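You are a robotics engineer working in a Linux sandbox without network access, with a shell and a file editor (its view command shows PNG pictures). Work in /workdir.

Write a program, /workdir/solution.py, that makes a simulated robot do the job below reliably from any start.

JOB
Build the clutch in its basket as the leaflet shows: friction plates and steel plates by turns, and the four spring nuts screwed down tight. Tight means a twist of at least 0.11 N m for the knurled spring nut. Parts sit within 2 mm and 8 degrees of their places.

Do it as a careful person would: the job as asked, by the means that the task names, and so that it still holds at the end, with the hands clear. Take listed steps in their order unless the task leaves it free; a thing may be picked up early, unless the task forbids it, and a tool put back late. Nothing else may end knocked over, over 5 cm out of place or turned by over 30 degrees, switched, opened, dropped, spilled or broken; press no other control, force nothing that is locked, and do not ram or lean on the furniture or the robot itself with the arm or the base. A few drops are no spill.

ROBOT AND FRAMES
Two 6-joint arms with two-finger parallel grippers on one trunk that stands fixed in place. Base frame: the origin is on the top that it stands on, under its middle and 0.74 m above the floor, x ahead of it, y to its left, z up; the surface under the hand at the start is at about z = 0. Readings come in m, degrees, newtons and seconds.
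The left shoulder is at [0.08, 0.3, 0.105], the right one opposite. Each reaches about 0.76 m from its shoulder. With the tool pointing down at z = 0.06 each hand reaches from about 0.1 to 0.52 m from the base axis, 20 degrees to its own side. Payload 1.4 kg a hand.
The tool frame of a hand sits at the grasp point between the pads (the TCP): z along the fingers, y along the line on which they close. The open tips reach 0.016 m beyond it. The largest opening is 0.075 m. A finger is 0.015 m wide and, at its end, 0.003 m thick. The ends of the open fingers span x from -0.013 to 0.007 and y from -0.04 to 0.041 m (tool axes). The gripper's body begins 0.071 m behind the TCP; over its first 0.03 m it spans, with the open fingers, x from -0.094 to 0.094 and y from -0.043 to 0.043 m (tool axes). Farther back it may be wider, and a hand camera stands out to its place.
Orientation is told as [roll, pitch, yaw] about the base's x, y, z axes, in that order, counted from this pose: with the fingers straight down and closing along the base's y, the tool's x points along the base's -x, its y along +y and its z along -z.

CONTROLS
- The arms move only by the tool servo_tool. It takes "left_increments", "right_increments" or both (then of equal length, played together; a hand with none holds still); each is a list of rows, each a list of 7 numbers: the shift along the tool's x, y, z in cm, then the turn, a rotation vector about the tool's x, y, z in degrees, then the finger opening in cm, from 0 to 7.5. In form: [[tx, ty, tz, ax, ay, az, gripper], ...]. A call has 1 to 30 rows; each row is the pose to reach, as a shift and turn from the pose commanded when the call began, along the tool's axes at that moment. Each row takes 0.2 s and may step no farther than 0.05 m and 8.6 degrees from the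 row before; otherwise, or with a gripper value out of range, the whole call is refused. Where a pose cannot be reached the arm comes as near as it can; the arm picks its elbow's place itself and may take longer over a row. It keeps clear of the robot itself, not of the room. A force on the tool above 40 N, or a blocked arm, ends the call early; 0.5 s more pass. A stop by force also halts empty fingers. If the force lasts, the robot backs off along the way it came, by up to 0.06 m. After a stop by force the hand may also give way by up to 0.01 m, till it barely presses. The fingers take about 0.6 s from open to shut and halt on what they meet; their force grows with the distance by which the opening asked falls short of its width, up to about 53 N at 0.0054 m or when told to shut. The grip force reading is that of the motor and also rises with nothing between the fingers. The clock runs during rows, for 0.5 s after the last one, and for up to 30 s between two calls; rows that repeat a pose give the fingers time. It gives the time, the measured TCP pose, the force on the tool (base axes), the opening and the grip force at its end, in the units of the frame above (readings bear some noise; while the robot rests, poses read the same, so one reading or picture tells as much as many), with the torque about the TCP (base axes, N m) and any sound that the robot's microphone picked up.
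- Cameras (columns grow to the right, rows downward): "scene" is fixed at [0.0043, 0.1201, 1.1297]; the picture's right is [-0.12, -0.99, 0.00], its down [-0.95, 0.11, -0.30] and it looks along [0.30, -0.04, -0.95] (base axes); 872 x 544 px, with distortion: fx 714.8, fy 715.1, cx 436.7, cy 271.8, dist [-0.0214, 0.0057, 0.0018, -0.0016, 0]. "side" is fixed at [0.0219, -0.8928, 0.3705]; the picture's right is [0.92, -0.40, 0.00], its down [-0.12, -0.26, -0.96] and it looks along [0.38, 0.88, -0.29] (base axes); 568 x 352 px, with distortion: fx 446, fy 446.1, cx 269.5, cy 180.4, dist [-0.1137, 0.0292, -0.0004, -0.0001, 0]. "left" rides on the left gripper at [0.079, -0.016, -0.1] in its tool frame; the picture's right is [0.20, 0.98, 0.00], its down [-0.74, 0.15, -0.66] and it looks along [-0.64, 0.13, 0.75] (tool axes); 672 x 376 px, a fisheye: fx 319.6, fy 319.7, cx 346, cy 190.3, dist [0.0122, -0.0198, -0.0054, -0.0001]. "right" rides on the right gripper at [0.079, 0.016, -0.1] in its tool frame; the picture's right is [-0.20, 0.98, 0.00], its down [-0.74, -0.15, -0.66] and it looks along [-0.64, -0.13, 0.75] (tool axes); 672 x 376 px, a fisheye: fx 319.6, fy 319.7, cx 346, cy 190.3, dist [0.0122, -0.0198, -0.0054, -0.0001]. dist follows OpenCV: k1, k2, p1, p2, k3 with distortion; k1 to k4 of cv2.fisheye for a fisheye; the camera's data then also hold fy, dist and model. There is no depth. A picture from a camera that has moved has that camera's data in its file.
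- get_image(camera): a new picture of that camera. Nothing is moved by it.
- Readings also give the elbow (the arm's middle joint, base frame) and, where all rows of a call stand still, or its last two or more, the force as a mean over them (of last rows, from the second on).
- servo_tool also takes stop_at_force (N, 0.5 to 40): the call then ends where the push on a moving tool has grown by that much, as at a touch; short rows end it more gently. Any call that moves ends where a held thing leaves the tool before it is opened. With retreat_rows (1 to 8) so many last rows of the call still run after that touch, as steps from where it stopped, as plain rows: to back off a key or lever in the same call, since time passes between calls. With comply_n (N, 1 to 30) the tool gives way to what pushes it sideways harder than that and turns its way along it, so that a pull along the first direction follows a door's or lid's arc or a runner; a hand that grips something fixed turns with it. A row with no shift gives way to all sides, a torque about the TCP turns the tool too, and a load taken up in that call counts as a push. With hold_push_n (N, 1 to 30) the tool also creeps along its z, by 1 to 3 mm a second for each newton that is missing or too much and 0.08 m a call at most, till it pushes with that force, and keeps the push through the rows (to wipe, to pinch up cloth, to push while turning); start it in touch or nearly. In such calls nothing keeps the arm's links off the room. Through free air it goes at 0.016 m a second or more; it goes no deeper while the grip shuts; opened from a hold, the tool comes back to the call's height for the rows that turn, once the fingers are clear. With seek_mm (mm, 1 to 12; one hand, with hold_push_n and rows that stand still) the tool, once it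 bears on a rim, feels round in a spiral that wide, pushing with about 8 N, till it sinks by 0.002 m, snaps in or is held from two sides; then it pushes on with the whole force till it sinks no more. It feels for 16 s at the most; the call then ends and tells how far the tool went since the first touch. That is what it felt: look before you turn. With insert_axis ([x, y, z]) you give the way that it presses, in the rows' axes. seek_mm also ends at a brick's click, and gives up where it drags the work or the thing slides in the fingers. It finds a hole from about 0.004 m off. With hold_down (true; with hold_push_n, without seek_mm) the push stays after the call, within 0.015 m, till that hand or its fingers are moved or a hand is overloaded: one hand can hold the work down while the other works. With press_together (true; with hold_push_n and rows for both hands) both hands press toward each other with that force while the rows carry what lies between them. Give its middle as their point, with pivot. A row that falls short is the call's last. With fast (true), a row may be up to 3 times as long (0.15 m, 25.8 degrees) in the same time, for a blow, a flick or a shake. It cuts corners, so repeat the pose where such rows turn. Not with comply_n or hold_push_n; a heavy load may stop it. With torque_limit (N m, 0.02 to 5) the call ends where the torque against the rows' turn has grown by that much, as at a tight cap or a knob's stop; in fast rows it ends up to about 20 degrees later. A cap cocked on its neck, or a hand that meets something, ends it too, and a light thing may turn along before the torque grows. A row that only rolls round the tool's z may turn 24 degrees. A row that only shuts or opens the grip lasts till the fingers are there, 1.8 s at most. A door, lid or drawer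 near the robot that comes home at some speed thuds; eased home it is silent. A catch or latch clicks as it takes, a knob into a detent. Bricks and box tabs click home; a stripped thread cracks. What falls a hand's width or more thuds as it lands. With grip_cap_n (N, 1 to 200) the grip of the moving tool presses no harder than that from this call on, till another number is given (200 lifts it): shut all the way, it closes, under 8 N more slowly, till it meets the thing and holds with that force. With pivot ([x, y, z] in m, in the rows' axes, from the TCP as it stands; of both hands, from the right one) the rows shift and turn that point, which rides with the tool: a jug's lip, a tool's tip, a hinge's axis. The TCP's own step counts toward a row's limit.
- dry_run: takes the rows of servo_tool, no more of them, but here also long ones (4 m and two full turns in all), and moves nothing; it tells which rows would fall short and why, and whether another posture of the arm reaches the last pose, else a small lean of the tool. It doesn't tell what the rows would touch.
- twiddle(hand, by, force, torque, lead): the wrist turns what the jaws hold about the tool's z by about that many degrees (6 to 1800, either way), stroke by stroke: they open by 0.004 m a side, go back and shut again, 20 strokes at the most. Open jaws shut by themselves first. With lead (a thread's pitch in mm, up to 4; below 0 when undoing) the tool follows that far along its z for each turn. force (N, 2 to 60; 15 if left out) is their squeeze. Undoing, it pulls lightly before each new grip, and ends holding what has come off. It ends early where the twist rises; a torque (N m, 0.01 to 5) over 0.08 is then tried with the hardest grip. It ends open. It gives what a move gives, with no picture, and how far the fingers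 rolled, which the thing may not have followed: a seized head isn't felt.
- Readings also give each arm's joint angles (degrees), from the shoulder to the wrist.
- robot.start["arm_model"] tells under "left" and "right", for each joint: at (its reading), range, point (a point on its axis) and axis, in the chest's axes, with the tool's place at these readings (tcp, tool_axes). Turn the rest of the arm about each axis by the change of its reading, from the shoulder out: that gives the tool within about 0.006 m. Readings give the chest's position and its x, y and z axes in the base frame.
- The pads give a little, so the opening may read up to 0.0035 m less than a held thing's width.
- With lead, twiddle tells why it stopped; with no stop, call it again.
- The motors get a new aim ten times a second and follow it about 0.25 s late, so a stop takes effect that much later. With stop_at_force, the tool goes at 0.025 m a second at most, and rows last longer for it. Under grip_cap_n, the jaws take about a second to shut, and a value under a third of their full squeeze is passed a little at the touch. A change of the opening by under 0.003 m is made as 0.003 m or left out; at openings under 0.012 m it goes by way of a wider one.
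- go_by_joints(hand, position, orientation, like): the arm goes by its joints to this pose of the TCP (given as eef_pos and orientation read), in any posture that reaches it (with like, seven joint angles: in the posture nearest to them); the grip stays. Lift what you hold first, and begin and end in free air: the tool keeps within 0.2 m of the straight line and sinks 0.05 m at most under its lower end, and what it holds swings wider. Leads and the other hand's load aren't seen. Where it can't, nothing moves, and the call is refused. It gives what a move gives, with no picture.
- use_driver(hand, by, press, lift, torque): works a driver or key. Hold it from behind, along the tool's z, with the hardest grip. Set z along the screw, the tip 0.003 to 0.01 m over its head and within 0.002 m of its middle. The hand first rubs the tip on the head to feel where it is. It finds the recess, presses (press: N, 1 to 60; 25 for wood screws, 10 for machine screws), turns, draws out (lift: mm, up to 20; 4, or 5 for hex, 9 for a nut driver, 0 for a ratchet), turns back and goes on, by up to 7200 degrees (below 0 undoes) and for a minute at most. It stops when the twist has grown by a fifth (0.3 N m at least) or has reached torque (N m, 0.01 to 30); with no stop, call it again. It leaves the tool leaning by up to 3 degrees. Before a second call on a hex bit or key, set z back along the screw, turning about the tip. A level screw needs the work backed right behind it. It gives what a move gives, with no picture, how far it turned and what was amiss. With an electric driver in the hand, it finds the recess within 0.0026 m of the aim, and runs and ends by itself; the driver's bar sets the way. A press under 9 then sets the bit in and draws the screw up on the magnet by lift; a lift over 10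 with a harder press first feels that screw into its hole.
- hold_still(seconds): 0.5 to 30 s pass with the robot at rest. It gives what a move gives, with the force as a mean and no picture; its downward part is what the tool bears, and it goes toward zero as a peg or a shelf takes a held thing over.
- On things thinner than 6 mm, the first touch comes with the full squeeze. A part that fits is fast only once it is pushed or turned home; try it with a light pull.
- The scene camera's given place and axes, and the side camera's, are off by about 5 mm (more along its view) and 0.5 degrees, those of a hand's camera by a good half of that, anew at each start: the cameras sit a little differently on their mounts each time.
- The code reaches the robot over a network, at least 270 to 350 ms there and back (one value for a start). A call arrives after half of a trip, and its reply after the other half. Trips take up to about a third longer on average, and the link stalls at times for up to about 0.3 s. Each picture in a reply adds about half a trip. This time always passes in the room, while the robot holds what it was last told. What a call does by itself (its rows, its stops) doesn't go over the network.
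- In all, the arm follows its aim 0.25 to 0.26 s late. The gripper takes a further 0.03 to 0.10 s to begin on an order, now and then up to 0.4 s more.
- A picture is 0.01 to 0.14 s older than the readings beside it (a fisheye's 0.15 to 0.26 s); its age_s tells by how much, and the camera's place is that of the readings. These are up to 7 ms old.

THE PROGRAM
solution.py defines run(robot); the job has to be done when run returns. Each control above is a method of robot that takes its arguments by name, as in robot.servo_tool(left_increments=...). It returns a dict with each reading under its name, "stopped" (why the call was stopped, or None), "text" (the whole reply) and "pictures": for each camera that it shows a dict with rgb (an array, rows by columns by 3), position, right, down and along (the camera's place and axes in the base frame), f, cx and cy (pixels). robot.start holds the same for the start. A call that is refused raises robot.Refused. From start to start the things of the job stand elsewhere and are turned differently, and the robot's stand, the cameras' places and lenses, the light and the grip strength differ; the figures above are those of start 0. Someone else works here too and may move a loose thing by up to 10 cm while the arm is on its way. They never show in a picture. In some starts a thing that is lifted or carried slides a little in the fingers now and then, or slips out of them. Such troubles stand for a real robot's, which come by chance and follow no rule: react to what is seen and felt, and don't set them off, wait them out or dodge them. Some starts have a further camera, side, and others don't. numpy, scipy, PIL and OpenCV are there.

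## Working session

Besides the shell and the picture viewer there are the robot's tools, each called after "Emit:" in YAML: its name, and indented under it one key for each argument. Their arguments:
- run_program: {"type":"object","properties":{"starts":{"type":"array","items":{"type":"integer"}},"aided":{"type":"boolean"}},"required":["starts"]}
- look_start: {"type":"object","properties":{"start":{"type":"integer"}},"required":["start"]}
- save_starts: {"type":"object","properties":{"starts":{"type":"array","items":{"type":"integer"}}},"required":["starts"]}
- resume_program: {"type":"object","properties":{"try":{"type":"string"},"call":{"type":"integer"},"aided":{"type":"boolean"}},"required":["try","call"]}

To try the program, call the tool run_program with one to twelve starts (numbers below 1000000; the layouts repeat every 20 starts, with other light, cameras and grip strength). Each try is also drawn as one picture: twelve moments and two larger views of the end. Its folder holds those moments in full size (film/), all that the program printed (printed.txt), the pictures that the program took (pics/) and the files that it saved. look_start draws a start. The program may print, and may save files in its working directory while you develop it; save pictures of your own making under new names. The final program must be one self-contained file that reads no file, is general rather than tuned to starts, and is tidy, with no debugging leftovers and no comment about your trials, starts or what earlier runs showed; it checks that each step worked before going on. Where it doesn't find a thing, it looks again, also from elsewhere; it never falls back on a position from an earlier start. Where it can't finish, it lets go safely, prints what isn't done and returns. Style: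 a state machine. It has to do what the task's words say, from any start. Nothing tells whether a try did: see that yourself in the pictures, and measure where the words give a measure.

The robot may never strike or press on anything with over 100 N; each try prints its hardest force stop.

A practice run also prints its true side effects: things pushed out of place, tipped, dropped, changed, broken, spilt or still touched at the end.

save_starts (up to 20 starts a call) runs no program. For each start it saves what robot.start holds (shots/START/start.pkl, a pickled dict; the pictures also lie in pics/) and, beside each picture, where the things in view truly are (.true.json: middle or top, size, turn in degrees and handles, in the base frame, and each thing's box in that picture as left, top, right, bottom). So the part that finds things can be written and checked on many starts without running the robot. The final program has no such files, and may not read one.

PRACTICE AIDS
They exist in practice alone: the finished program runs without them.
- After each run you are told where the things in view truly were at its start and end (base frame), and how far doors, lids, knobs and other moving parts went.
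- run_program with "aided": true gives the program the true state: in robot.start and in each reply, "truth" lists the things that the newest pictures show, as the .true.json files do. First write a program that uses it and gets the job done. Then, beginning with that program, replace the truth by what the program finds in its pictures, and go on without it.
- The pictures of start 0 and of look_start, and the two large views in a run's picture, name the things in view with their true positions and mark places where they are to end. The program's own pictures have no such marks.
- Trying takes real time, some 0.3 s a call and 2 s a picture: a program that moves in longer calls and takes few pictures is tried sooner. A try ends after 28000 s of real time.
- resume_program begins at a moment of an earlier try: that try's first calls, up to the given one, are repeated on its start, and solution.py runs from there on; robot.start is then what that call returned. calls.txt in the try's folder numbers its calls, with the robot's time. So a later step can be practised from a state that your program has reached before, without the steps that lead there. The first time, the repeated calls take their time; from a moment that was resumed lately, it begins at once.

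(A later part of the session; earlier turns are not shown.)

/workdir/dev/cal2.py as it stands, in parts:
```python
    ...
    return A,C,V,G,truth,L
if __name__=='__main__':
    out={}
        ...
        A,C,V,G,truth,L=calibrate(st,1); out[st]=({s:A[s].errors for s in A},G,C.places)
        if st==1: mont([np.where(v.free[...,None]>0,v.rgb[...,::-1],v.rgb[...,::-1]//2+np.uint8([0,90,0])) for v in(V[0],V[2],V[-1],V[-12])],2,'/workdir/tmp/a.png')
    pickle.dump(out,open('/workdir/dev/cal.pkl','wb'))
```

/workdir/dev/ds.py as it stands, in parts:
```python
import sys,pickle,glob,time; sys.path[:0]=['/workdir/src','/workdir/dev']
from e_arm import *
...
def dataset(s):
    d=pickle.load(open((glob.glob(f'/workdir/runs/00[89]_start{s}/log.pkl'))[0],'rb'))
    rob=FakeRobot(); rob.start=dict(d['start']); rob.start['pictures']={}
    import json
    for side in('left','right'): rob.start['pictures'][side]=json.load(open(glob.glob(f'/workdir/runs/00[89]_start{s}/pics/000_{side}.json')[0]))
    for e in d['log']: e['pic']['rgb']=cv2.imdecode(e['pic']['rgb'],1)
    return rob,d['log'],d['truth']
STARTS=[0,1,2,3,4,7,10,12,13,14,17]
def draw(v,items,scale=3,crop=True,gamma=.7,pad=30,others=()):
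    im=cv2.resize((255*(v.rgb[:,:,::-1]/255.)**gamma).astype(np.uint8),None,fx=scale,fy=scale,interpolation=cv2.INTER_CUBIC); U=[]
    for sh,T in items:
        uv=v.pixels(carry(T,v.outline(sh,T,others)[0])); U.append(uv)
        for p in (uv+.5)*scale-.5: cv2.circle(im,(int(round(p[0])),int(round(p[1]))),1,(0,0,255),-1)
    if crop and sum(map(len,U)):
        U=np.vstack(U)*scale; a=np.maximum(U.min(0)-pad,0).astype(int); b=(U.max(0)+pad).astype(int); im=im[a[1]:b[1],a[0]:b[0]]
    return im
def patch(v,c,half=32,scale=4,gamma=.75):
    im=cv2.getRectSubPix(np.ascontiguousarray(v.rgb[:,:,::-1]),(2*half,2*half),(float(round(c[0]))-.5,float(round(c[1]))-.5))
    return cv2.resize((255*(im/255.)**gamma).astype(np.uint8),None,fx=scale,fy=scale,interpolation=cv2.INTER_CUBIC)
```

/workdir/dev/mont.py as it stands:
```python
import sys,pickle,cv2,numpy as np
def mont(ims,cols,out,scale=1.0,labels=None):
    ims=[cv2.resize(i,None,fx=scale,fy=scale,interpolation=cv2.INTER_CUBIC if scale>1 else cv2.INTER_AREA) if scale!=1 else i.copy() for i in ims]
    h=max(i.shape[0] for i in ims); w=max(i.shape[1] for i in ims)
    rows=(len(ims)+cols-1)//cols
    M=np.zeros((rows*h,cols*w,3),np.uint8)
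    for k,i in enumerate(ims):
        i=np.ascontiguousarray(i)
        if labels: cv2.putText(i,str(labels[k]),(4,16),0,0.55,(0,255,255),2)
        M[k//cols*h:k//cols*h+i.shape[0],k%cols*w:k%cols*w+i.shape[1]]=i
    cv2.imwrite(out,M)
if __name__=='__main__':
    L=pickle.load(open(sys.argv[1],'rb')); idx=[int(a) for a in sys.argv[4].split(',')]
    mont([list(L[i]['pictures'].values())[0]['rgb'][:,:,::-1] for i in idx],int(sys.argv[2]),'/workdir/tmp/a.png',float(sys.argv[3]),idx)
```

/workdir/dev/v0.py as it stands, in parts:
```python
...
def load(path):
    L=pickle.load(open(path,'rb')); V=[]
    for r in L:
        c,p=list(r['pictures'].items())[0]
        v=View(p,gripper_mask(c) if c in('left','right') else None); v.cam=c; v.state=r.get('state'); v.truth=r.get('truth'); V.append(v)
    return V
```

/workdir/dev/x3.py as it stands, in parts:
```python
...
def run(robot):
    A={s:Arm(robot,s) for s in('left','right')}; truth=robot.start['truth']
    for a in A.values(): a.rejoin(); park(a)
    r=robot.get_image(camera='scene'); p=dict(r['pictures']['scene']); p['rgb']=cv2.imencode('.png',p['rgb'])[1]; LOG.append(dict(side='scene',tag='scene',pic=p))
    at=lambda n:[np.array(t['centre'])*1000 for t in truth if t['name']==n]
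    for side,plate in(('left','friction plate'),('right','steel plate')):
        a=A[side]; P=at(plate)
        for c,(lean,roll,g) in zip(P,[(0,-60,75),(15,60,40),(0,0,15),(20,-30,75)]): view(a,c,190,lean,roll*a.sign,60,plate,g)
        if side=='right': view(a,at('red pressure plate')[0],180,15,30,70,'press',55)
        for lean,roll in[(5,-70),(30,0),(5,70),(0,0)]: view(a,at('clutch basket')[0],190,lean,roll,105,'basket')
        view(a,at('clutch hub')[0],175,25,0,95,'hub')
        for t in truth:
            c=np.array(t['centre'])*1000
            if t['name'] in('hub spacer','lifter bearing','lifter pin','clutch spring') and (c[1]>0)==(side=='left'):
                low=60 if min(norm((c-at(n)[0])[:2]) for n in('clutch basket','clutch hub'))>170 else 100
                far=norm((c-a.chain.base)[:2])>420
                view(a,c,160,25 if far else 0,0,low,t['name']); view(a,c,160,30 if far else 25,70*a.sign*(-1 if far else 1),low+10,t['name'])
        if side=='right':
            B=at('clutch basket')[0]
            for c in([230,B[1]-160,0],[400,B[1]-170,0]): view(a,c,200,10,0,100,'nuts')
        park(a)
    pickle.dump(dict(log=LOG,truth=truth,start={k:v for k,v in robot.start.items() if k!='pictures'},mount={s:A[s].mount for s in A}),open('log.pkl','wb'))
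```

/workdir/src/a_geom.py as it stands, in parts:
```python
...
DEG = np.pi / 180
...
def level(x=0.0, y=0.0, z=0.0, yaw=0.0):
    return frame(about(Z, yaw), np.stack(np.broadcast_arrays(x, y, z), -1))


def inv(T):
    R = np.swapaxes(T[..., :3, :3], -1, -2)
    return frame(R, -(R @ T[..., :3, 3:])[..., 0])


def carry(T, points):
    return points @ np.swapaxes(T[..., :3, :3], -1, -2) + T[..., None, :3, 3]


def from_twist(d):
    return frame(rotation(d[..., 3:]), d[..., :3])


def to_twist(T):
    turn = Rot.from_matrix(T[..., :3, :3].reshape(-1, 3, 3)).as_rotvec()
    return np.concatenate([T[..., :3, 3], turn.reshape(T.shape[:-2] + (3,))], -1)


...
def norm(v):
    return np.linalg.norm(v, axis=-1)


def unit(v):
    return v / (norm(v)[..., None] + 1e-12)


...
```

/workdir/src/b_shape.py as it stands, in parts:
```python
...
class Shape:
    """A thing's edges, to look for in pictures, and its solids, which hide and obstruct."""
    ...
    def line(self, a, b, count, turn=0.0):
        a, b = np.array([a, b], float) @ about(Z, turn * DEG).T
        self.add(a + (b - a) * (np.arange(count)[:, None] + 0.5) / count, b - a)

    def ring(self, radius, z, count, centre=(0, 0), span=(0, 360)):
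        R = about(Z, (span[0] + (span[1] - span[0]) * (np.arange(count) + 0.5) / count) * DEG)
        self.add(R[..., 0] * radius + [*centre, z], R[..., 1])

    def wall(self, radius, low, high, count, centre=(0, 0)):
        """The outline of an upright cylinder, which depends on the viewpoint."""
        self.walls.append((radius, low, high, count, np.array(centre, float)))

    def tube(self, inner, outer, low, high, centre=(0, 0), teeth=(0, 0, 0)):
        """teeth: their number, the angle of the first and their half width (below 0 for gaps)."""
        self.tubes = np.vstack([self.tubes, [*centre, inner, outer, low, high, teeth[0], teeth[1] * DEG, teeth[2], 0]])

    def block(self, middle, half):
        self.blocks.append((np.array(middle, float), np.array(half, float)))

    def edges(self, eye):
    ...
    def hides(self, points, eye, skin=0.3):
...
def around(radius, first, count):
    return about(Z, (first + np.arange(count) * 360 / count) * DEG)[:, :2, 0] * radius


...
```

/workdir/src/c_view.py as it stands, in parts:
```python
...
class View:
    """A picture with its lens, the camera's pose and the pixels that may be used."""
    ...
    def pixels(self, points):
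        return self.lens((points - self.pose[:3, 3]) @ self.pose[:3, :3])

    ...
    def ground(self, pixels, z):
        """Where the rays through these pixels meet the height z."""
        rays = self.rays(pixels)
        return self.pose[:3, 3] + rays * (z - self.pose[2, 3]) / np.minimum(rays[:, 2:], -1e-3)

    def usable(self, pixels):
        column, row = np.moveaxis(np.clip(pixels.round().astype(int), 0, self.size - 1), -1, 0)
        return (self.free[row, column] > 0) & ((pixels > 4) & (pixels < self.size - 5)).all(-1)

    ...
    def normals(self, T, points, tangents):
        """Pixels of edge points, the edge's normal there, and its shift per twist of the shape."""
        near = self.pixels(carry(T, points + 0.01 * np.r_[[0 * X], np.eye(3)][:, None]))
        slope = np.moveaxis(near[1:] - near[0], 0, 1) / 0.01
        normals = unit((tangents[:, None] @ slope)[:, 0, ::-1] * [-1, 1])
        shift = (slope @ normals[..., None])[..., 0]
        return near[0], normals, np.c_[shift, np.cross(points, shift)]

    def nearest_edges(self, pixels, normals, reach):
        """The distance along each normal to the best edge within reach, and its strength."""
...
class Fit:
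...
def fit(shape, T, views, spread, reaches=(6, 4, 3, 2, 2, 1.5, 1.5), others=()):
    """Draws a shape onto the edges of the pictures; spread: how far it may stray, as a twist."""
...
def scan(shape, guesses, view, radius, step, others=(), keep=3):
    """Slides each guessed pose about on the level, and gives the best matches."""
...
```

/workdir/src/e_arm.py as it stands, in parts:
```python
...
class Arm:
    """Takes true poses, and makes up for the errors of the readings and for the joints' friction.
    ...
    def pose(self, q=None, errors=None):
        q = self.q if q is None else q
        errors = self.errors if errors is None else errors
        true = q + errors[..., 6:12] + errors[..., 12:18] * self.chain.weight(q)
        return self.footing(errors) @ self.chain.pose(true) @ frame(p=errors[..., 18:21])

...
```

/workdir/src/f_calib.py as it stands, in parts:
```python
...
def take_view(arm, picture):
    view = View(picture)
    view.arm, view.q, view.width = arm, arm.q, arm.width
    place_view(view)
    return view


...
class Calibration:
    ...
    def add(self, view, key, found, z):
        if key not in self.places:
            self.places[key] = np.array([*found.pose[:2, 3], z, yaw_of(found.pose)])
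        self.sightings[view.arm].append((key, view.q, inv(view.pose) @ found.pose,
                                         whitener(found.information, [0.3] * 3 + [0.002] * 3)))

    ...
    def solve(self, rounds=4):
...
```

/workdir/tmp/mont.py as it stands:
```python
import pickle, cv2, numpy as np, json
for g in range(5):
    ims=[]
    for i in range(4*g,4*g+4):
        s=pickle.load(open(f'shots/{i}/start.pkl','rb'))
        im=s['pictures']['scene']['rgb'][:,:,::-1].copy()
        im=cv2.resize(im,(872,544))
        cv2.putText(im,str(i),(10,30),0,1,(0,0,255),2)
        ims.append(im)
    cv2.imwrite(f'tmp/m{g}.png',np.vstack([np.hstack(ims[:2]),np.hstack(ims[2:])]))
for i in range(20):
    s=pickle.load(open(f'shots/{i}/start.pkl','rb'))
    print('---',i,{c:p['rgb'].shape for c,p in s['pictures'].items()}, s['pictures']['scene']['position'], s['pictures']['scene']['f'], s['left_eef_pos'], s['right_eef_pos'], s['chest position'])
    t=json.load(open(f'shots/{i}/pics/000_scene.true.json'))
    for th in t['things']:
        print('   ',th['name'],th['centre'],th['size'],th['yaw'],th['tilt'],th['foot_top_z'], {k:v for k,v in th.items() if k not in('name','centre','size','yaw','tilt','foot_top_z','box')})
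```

View /workdir/start0/pics/000_scene.png

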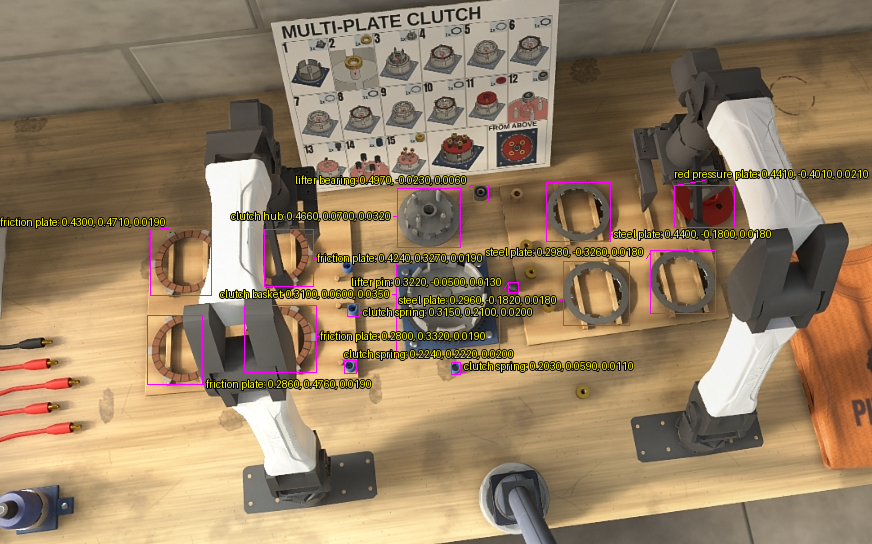

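View /workdir/start0/pics/000_side.png

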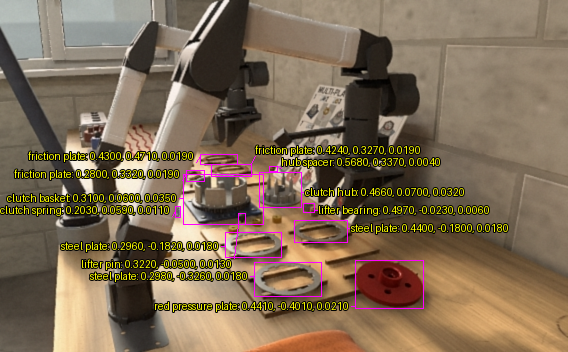

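```bash
cd /workdir; cat >> dev/ds.py <<'E'
def views(st):
    from f_calib import take_view
    CAL=pickle.load(open('/workdir/dev/cal.pkl','rb'))[st]
    rob,L,truth=dataset(st); A={s:Arm(rob,s) for s in('left','right')}; V=[]
    for s in A: A[s].errors=CAL[0][s]
    for e in L[1:]:
        a=A[e['side']]; a.q=e['q']; a.width=e['width']; v=take_view(a,e['pic']); v.tag=e['tag']; V.append(v)
    for t in truth: t['at']=carry(inv(CAL[1]),np.array([t['centre']])*1000)[0]
    return V,truth,L
E
cat > tmp/t.py <<'E'
import sys; sys.path.insert(0,'/workdir/dev')
from ds import *
rows={}
for st in (0,2,4,10,14):
    V,truth,L=views(st)
    for name in('hub spacer','lifter bearing','lifter pin','clutch spring'):
        t=[t for t in truth if t['name']==name][0]
        W=sorted([v for v in V if v.usable(v.pixels(t['at'][None]))[0]],key=lambda v:norm(v.pose[:3,3]-t['at']))[:2]
        for v in W: rows.setdefault(name,[]).append(patch(v,v.pixels(t['at']),40,2))
mont(sum(rows.values(),[]),10,'/workdir/tmp/a.png')
E
python3 tmp/t.py
```

```text
(no output)
```

View /workdir/tmp/a.png

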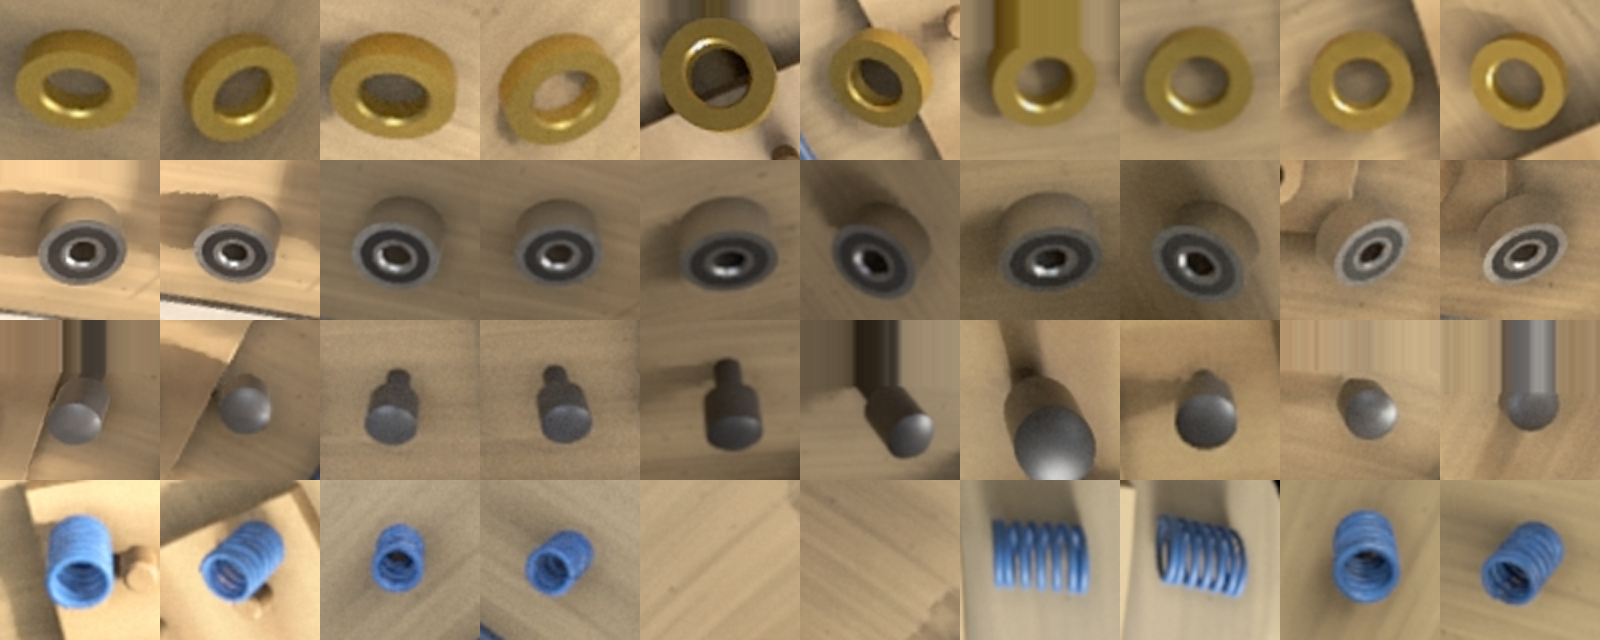

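```bash
cd /workdir; cat > dev/small.py <<'E'
from ds import *
from f_calib import *
def ringpart(p,faces=()):
    s=Shape(); h=p['h']/2
    for z in(-h,h):
        s.ring(p['ro'],z,36); s.ring(p['ri'],z,20)
        for k in faces: s.ring(p[k],z,28)
    s.wall(p['ro'],-h,h,6); s.tube(p['ri'],p['ro'],-h,h); return s
def pin(p):
    s=Shape(); s.ring(p['ro'],p['top'],28); s.ring(p['ro'],p['neck'],28); s.ring(p['rs'],-13,14); s.wall(p['ro'],p['neck'],p['top'],7); s.wall(p['rs'],-13,p['neck'],6)
    s.tube(0,p['ro'],p['neck'],p['top']); s.tube(0,p['rs'],-13,0); return s
MK={'hub spacer':(ringpart,dict(ro=16,ri=9,h=8)),'lifter bearing':(lambda p:ringpart(p,('r1','r2')),dict(ro=13,ri=4,h=12,r1=10.6,r2=6.3)),
 'lifter pin':(pin,dict(ro=7.5,top=13,neck=-1,rs=3.8)),'clutch spring':(ringpart,dict(ro=8,ri=5.7,h=22.5)),'nut':(ringpart,dict(ro=10,ri=3,h=12))}
def shapefit(mk,par,free,sets,Rs=(3,3,2,2,1.5,1.5,1.5)):
    par=dict(par); Ts=[T for _,T in sets]; m=len(free); N=m+6*len(Ts)
    for R in Rs:
        sh=mk(par); shd=[mk({**par,k:par[k]+.02}) for k in free]; rows=[]
        for i,(W,_) in enumerate(sets):
            for v in W:
                eye=carry(inv(Ts[i]),v.pose[None,:3,3])[0]; P,Tn=sh.edges(eye)
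                keep=v.usable(v.pixels(carry(Ts[i],P)))&(norm(np.cross(Tn,unit(eye-P)))>.3)&~sh.hides(P,eye)
                if keep.sum()<8: continue
                uv,n,sl=v.normals(Ts[i],P[keep],Tn[keep]); off,s=v.nearest_edges(uv,n,R); J=np.zeros((len(uv),N)); J[:,m+6*i:m+6*i+6]=sl
                for j,s2 in enumerate(shd): J[:,j]=((v.pixels(carry(Ts[i],s2.edges(eye)[0][keep]))-uv)*n).sum(1)/.02
                rows.append((J,off,s))
        J,off,s=[np.concatenate(a) for a in zip(*rows)]
        Wt=np.r_[np.full(m,1.),np.tile(1/np.array([10,10,.3,.02,.02,.01])**2,len(Ts))]; d=np.zeros(N)
        e0=np.r_[np.zeros(m),np.concatenate([to_twist(inv(a[1])@b) for a,b in zip(sets,Ts)])]
        for it in range(5):
            r=off-J@d; w=s/(1+(r/(.3*R))**2); d=np.linalg.solve((J.T*w)@J+np.diag(Wt),(J.T*w)@off-Wt*e0)
        for j,k in enumerate(free): par[k]+=d[j]
        Ts=[T@from_twist(d[m+6*i:m+6*i+6]) for i,T in enumerate(Ts)]
    print({k:round(float(x),2) for k,x in par.items()},'score %.2f'%np.mean(s*np.exp(-r*r/.8)),len(sets))
    return par,Ts
if __name__=='__main__':
    D={st:views(st) for st in(0,1,2,4,7,10,13,14)}; ims=[]
    for name,(mk,par) in MK.items():
        sets=[]; sh=mk(par)
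        for st,(V,truth,L) in D.items():
            if name=='nut':
                v=[v for v in V if v.tag=='nuts']; cand=[]
                for u in v:
                    f=cv2.GaussianBlur(u.rgb.astype(np.float32),(0,0),1)+3; m=((np.log(f[...,1]/f[...,2])-np.log(f[...,0]/f[...,1])>.55)&(u.free>0)).astype(np.uint8)
                    n,lab,S,C=cv2.connectedComponentsWithStats(m)
                    for k in range(1,n):
                        if S[k,4]>300:
                            for z in(6,15): cand.append(u.ground(C[k],z)[0])
            else: cand=[t['at'] for t in truth if t['name']==name and t['tilt']<2]
            for c in cand:
                W=sorted([v for v in V if v.usable(v.pixels(c+np.c_[around(18,0,6),np.zeros(6)])).all() and norm(v.pose[:3,3]-c)<230],key=lambda v:norm(v.pose[:3,3]-c))[:4]
                if len(W)<2: continue
                f=max((fit(sh,g,W,[10,10,.6,.02,.02,.01]) for g in scan(sh,[level(*c)],W[0],8,1)),key=lambda f:f.score,default=Fit(0))
                if f.score>.33: sets.append((W,level(*f.pose[:2,3],c[2] if name!='nut' else f.pose[2,3])))
        print(name,end=' '); p,Ts=shapefit(mk,par,list(par),sets)
        print('   z',np.array([T[2,3] for T in Ts]))
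        for (W,_),T in list(zip(sets,Ts))[:4]:
            for v in W[:2]: ims.append(cv2.resize(draw(v,[(mk(p),T)],4,pad=16),(200,200)))
        while len(ims)%8: ims.append(0*ims[0])
    mont(ims,8,'/workdir/tmp/a.png')
E
cd dev; python3 small.py
```

```text
hub spacer {'ro': 15.94, 'ri': 9.59, 'h': 8.04} score 0.46 6
   z [ 4.31  3.99  4.2  13.02  3.79  3.85]
lifter bearing {'ro': 12.84, 'ri': 3.85, 'h': 12.18, 'r1': 10.28, 'r2': 6.42} score 0.47 6
   z [ 7.36 15.66  5.74  5.87 14.55  6.12]
lifter pin {'ro': 7.28, 'top': 11.12, 'neck': 0.11, 'rs': 3.37} score 0.55 6
   z [12.92 22.26 13.09 12.84 22.32 13.14]
clutch spring {'ro': 7.74, 'ri': 5.85, 'h': 20.01} score 0.48 21
   z [19.84 11.04 19.85 10.95 20.3  10.94 10.75 19.84 20.45 11.07 11.21 20.08 20.05 19.56 20.54 10.89 10.86 20.3  10.94 20.   20.02]
nut {'ro': 10.08, 'ri': 3.16, 'h': 11.47} score 0.51 19
   z [15.34  6.24 15.91 14.05 16.9   5.99 16.49 15.82  7.22 13.32 14.64 14.26  6.3  14.26  5.93 15.85 16.02 15.01 15.19]
```

View /workdir/tmp/a.png

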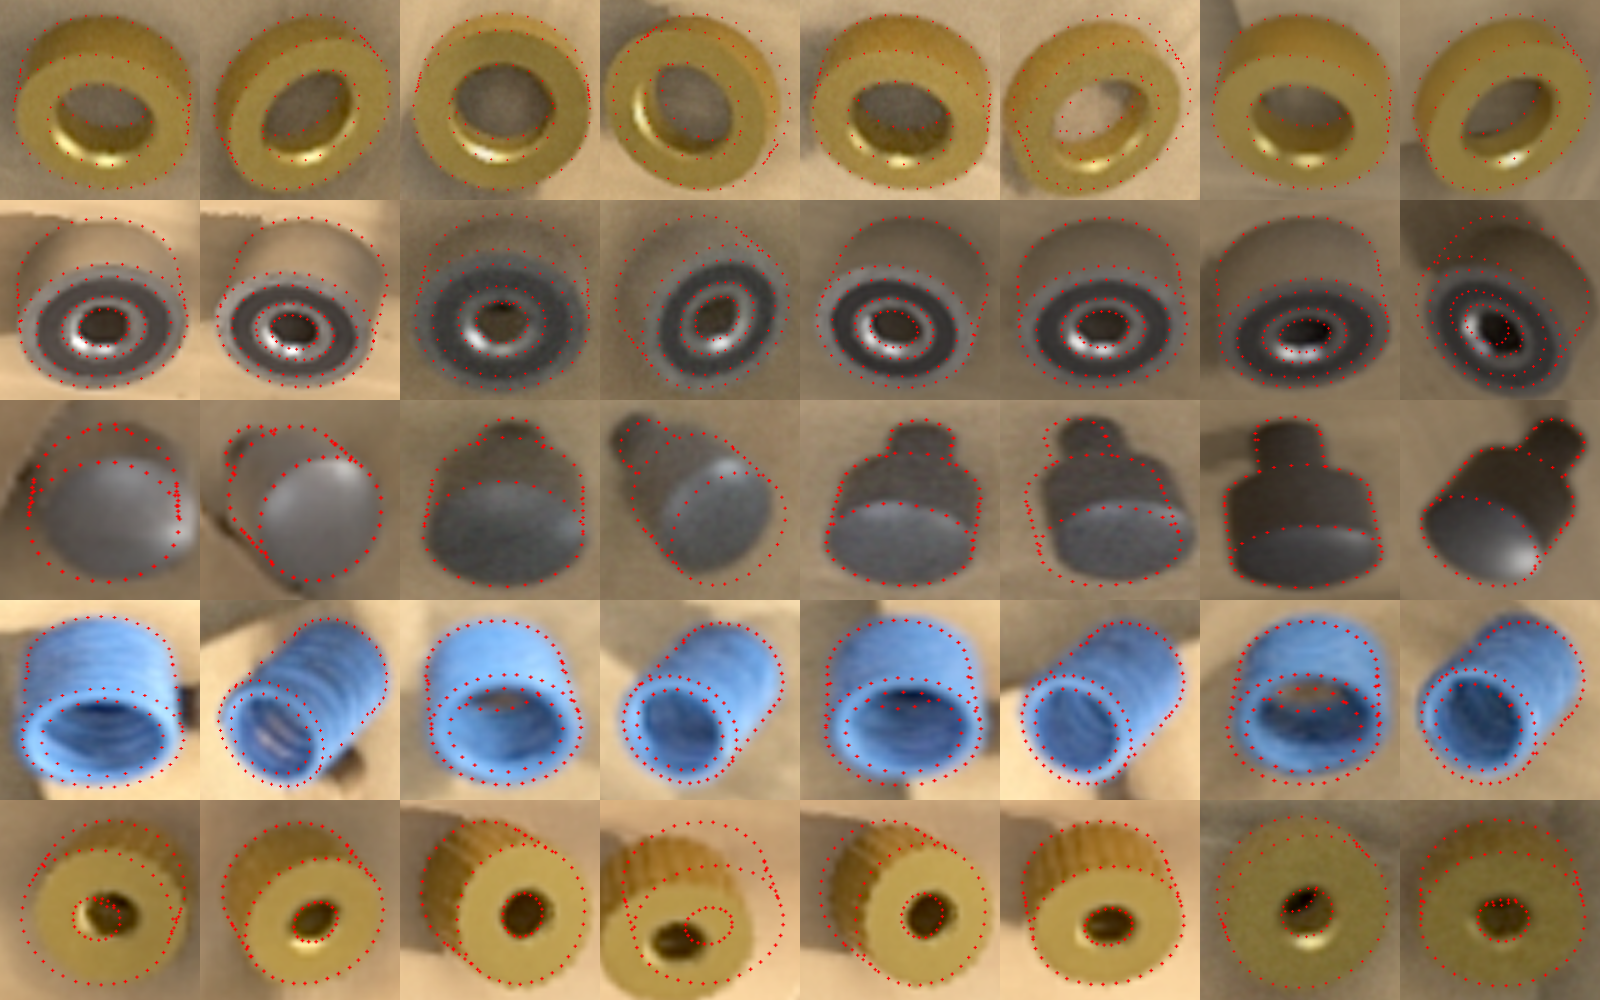

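```bash
cd /workdir; cat > tmp/t.py <<'E'
import sys; sys.path.insert(0,'/workdir/dev')
from ds import *
ims=[]
xs=np.arange(760,0,-1.5); ys=np.arange(640,-640,-1.5)
G=np.stack(np.meshgrid(xs,ys,15,indexing='ij'),-1)[:,:,0]
for st in (3,13):
    rob,L,truth=dataset(st); v=View(L[0]['pic'])
    uv=v.pixels(G).astype(np.float32); im=cv2.remap(v.rgb,uv,None,cv2.INTER_LINEAR)
    f=np.log(cv2.GaussianBlur(im.astype(np.float32),(0,0),.8)+8); u=f[...,0]-f[...,1]; w=f[...,1]-f[...,2]
    box=(slice(130,400),slice(100,750)); u0,w0=np.median(u[box]),np.median(w[box]); print(u0,w0)
    c=np.dstack([128-(u-u0+w-w0)*300,128+((w-w0)-(u-u0))*400,128+(u-u0)*400]).clip(0,255).astype(np.uint8)
    ims+=[im[...,::-1],c]
mont(ims,2,'/workdir/tmp/a.png')
E
python3 tmp/t.py
```

```text
0.15760541 0.33636403
0.17351818 0.29125404
```

View /workdir/tmp/a.png

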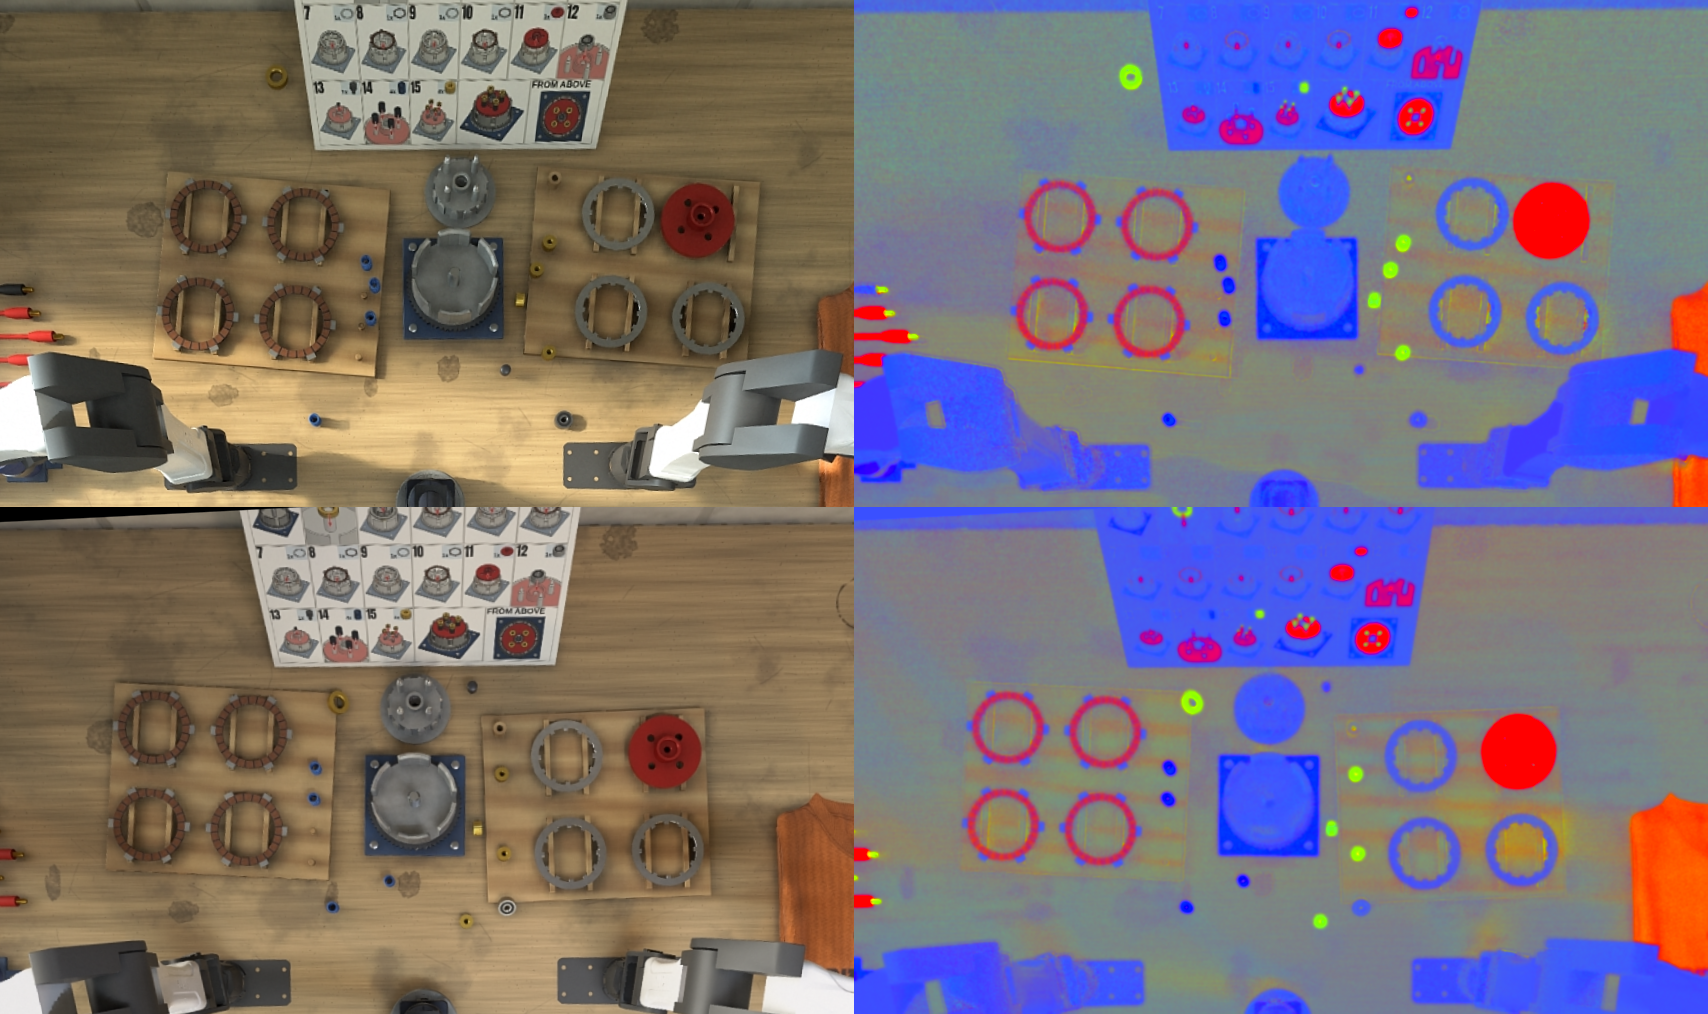

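```bash
cd /workdir; cat >> src/b_shape.py <<'E'


def bush_shape(inner, outer, half, marks=(), rounded=0.0):
    """A round part with a bore, the same way up or down; its origin is its middle."""
    s = Shape()
    for z in (rounded - half, half - rounded):
        s.ring(outer - 0.2 * rounded, z, 36)
        for radius in (inner, *marks):
            s.ring(radius, z, 12 + int(radius * 1.5))
    s.wall(outer - 0.2 * rounded, rounded - half, half - rounded, int(half))
    s.tube(inner - 0.3, outer, -half + 0.8 * rounded, half - 0.8 * rounded)
    return s


def pin_shape():
    s = Shape()
    s.ring(7.3, 11.1, 28)
    s.ring(7.3, 0, 28)
    s.ring(3.4, -13, 14)
    s.wall(7.3, 0, 11.1, 8)
    s.wall(3.4, -13, 0, 8)
    s.tube(0, 7.4, 0, 11.2)
    s.tube(0, 3.4, -13, 1)
    return s


PITCH = 144.0  # between the plates on a tray
TRAY_TOP, RAIL_TOP = 9.0, 17.0


def tray_shape(side):
    """The origin lies amid the four pairs of rails; side is 1 for the left tray and -1 for the right."""
    s = Shape()
    corners = np.array([[139, 139, TRAY_TOP], [139, -195, TRAY_TOP], [-139, -195, TRAY_TOP], [-139, 139, TRAY_TOP]])
    for a, b in zip(corners * [1, side, 1], np.roll(corners, 1, 0) * [1, side, 1]):
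        s.line(a, b, 40)
    s.block((0, -28 * side, 0), (139, 167, TRAY_TOP))
    return s


def fittings_shape(side):
    """The rails on a tray, with the pegs for the springs or the socket for the pin."""
    s = Shape()
    for x in (-PITCH / 2, PITCH / 2):
        for y in np.add.outer([-PITCH / 2, PITCH / 2], [-29, 29]).flat:
            s.block((x, y, 0), (57, 4, RAIL_TOP))
            for edge in (y - 4, y + 4):
                s.line((x - 57, edge, RAIL_TOP), (x + 57, edge, RAIL_TOP), 10)
    for x, y, radius, top in [(-115 + 46 * k, -168, 4.5, 23) for k in range(4)] if side > 0 else [(121, 172, 8, 30)]:
        s.tube(0, radius, 0, top, (x, y))
        s.ring(radius, top, 12, (x, y))
    return s


LEAFLET_LEAN = 30 * DEG


def leaflet_shape():
    """The card's face, with z up along it from the middle of its foot, and what stands behind it."""
    s = Shape()
    s.line((0, -210, 0), (0, 210, 0), 80)
    for y in (-210, 210):
        s.line((0, y, 0), (0, y, 297), 40)
    s.block((90, 0, 148.5), (90, 210, 148.5))
    return s
E
cat > tmp/t.py <<'E'
import sys; sys.path.insert(0,'/workdir/dev')
from ds import *
from f_calib import *
CAL=pickle.load(open('/workdir/dev/cal.pkl','rb'))
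def chroma(v):
    f=np.log(cv2.GaussianBlur(v.rgb.astype(np.float32),(0,0),.7)+6); return np.dstack([f[...,0]-f[...,1],f[...,1]-f[...,2]])
S={}
ring=lambda r,z:np.c_[around(r,7,16),np.full(16,z)]
PT={'hub spacer':ring(13,4),'lifter bearing':ring(8.4,6),'lifter pin':ring(3,11),'clutch spring':ring(7,6),'friction plate':ring(47,1.5),'steel plate':ring(47,1),'red pressure plate':ring(42,-4),'clutch hub':ring(20,-6),'clutch basket':np.c_[around(1,0,4)*70+around(1,90,4)*45,np.full(4,-26)]}
for st in STARTS:
    V,truth,L=views(st); sv=View(L[0]['pic']); sv.tag='scene'; woods=[]
    for v in [sv]+V:
        c=chroma(v); ok=(v.free>0)&(c.sum(2)>.25)&(c.sum(2)<1.1)&(v.rgb.max(2)<250); ref=np.median(c[ok],0); woods.append(ref)
        for t in truth:
            if v is sv and t['name'] in('lifter pin','clutch spring','lifter bearing','hub spacer'): continue
            if t['tilt']>12 or v is not sv and norm(t['at']-v.pose[:3,3])>220: continue
            uv=v.pixels(carry(level(*t['at'],t['yaw']*DEG),PT[t['name']]))
            if v.usable(uv).all(): uv=uv.round().astype(int); S.setdefault(t['name']+('/s' if v is sv else ''),[]).append(np.median(c[uv[:,1],uv[:,0]],0)-ref)
    woods=np.array(woods); print(st,'scene',woods[0],'hand',np.percentile(woods[1:],[0,50,100],axis=0).T.ravel())
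for k,a in sorted(S.items()):
    a=np.array(a); print('%-22s'%k,len(a),'du',np.percentile(a[:,0],[3,50,97]),'dw',np.percentile(a[:,1],[3,50,97]),'sum',np.percentile(a.sum(1),[3,50,97]))
E
python3 tmp/t.py
```

```text
0 scene [0.2  0.34] hand [0.17 0.21 0.23 0.26 0.34 0.38]
1 scene [0.12 0.33] hand [0.17 0.19 0.22 0.29 0.35 0.38]
2 scene [0.16 0.28] hand [0.16 0.19 0.21 0.26 0.31 0.34]
3 scene [0.15 0.34] hand [0.13 0.17 0.19 0.31 0.36 0.39]
4 scene [0.17 0.29] hand [0.16 0.2  0.22 0.21 0.32 0.34]
7 scene [0.15 0.27] hand [0.09 0.14 0.17 0.24 0.29 0.31]
10 scene [0.19 0.35] hand [0.15 0.18 0.2  0.29 0.35 0.38]
12 scene [0.17 0.31] hand [0.18 0.19 0.23 0.25 0.32 0.36]
13 scene [0.17 0.29] hand [0.15 0.17 0.2  0.26 0.29 0.32]
14 scene [0.19 0.35] hand [0.15 0.2  0.23 0.22 0.36 0.39]
17 scene [0.15 0.27] hand [0.05 0.08 0.18 0.22 0.25 0.31]
clutch basket          5 du [-0.39 -0.28 -0.25] dw [-0.57 -0.42 -0.38] sum [-0.97 -0.7  -0.63]
clutch basket/s        11 du [-0.35 -0.25 -0.11] dw [-0.55 -0.41 -0.2 ] sum [-0.89 -0.66 -0.31]
clutch hub             26 du [-0.18 -0.16 -0.1 ] dw [-0.29 -0.25 -0.1 ] sum [-0.46 -0.42 -0.2 ]
clutch hub/s           11 du [-0.18 -0.16 -0.13] dw [-0.28 -0.27 -0.24] sum [-0.45 -0.43 -0.36]
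clutch spring          104 du [-0.63 -0.57  0.01] dw [-0.8  -0.75  0.02] sum [-1.42 -1.32  0.04]
friction plate         20 du [0.17 0.2  0.23] dw [-0.06 -0.03  0.  ] sum [0.11 0.17 0.22]
friction plate/s       44 du [0.02 0.06 0.2 ] dw [-0.05 -0.02  0.05] sum [-0.02  0.07  0.18]
hub spacer             17 du [-0.01  0.05  0.07] dw [0.07 0.55 0.61] sum [0.09 0.6  0.67]
lifter bearing         24 du [-0.18 -0.14 -0.1 ] dw [-0.31 -0.27 -0.19] sum [-0.5  -0.41 -0.29]
lifter pin             35 du [-0.19 -0.17  0.01] dw [-0.35 -0.32  0.03] sum [-0.54 -0.48  0.04]
red pressure plate     6 du [1.   1.01 1.13] dw [-0.17 -0.14 -0.14] sum [0.85 0.86 0.99]
red pressure plate/s   9 du [0.92 1.04 1.1 ] dw [-0.15 -0.14 -0.07] sum [0.84 0.89 1.  ]
steel plate            24 du [-0.19 -0.16 -0.12] dw [-0.3  -0.26 -0.22] sum [-0.49 -0.41 -0.34]
steel plate/s          33 du [-0.14 -0.07  0.03] dw [-0.24 -0.13  0.05] sum [-0.39 -0.18  0.08]
```

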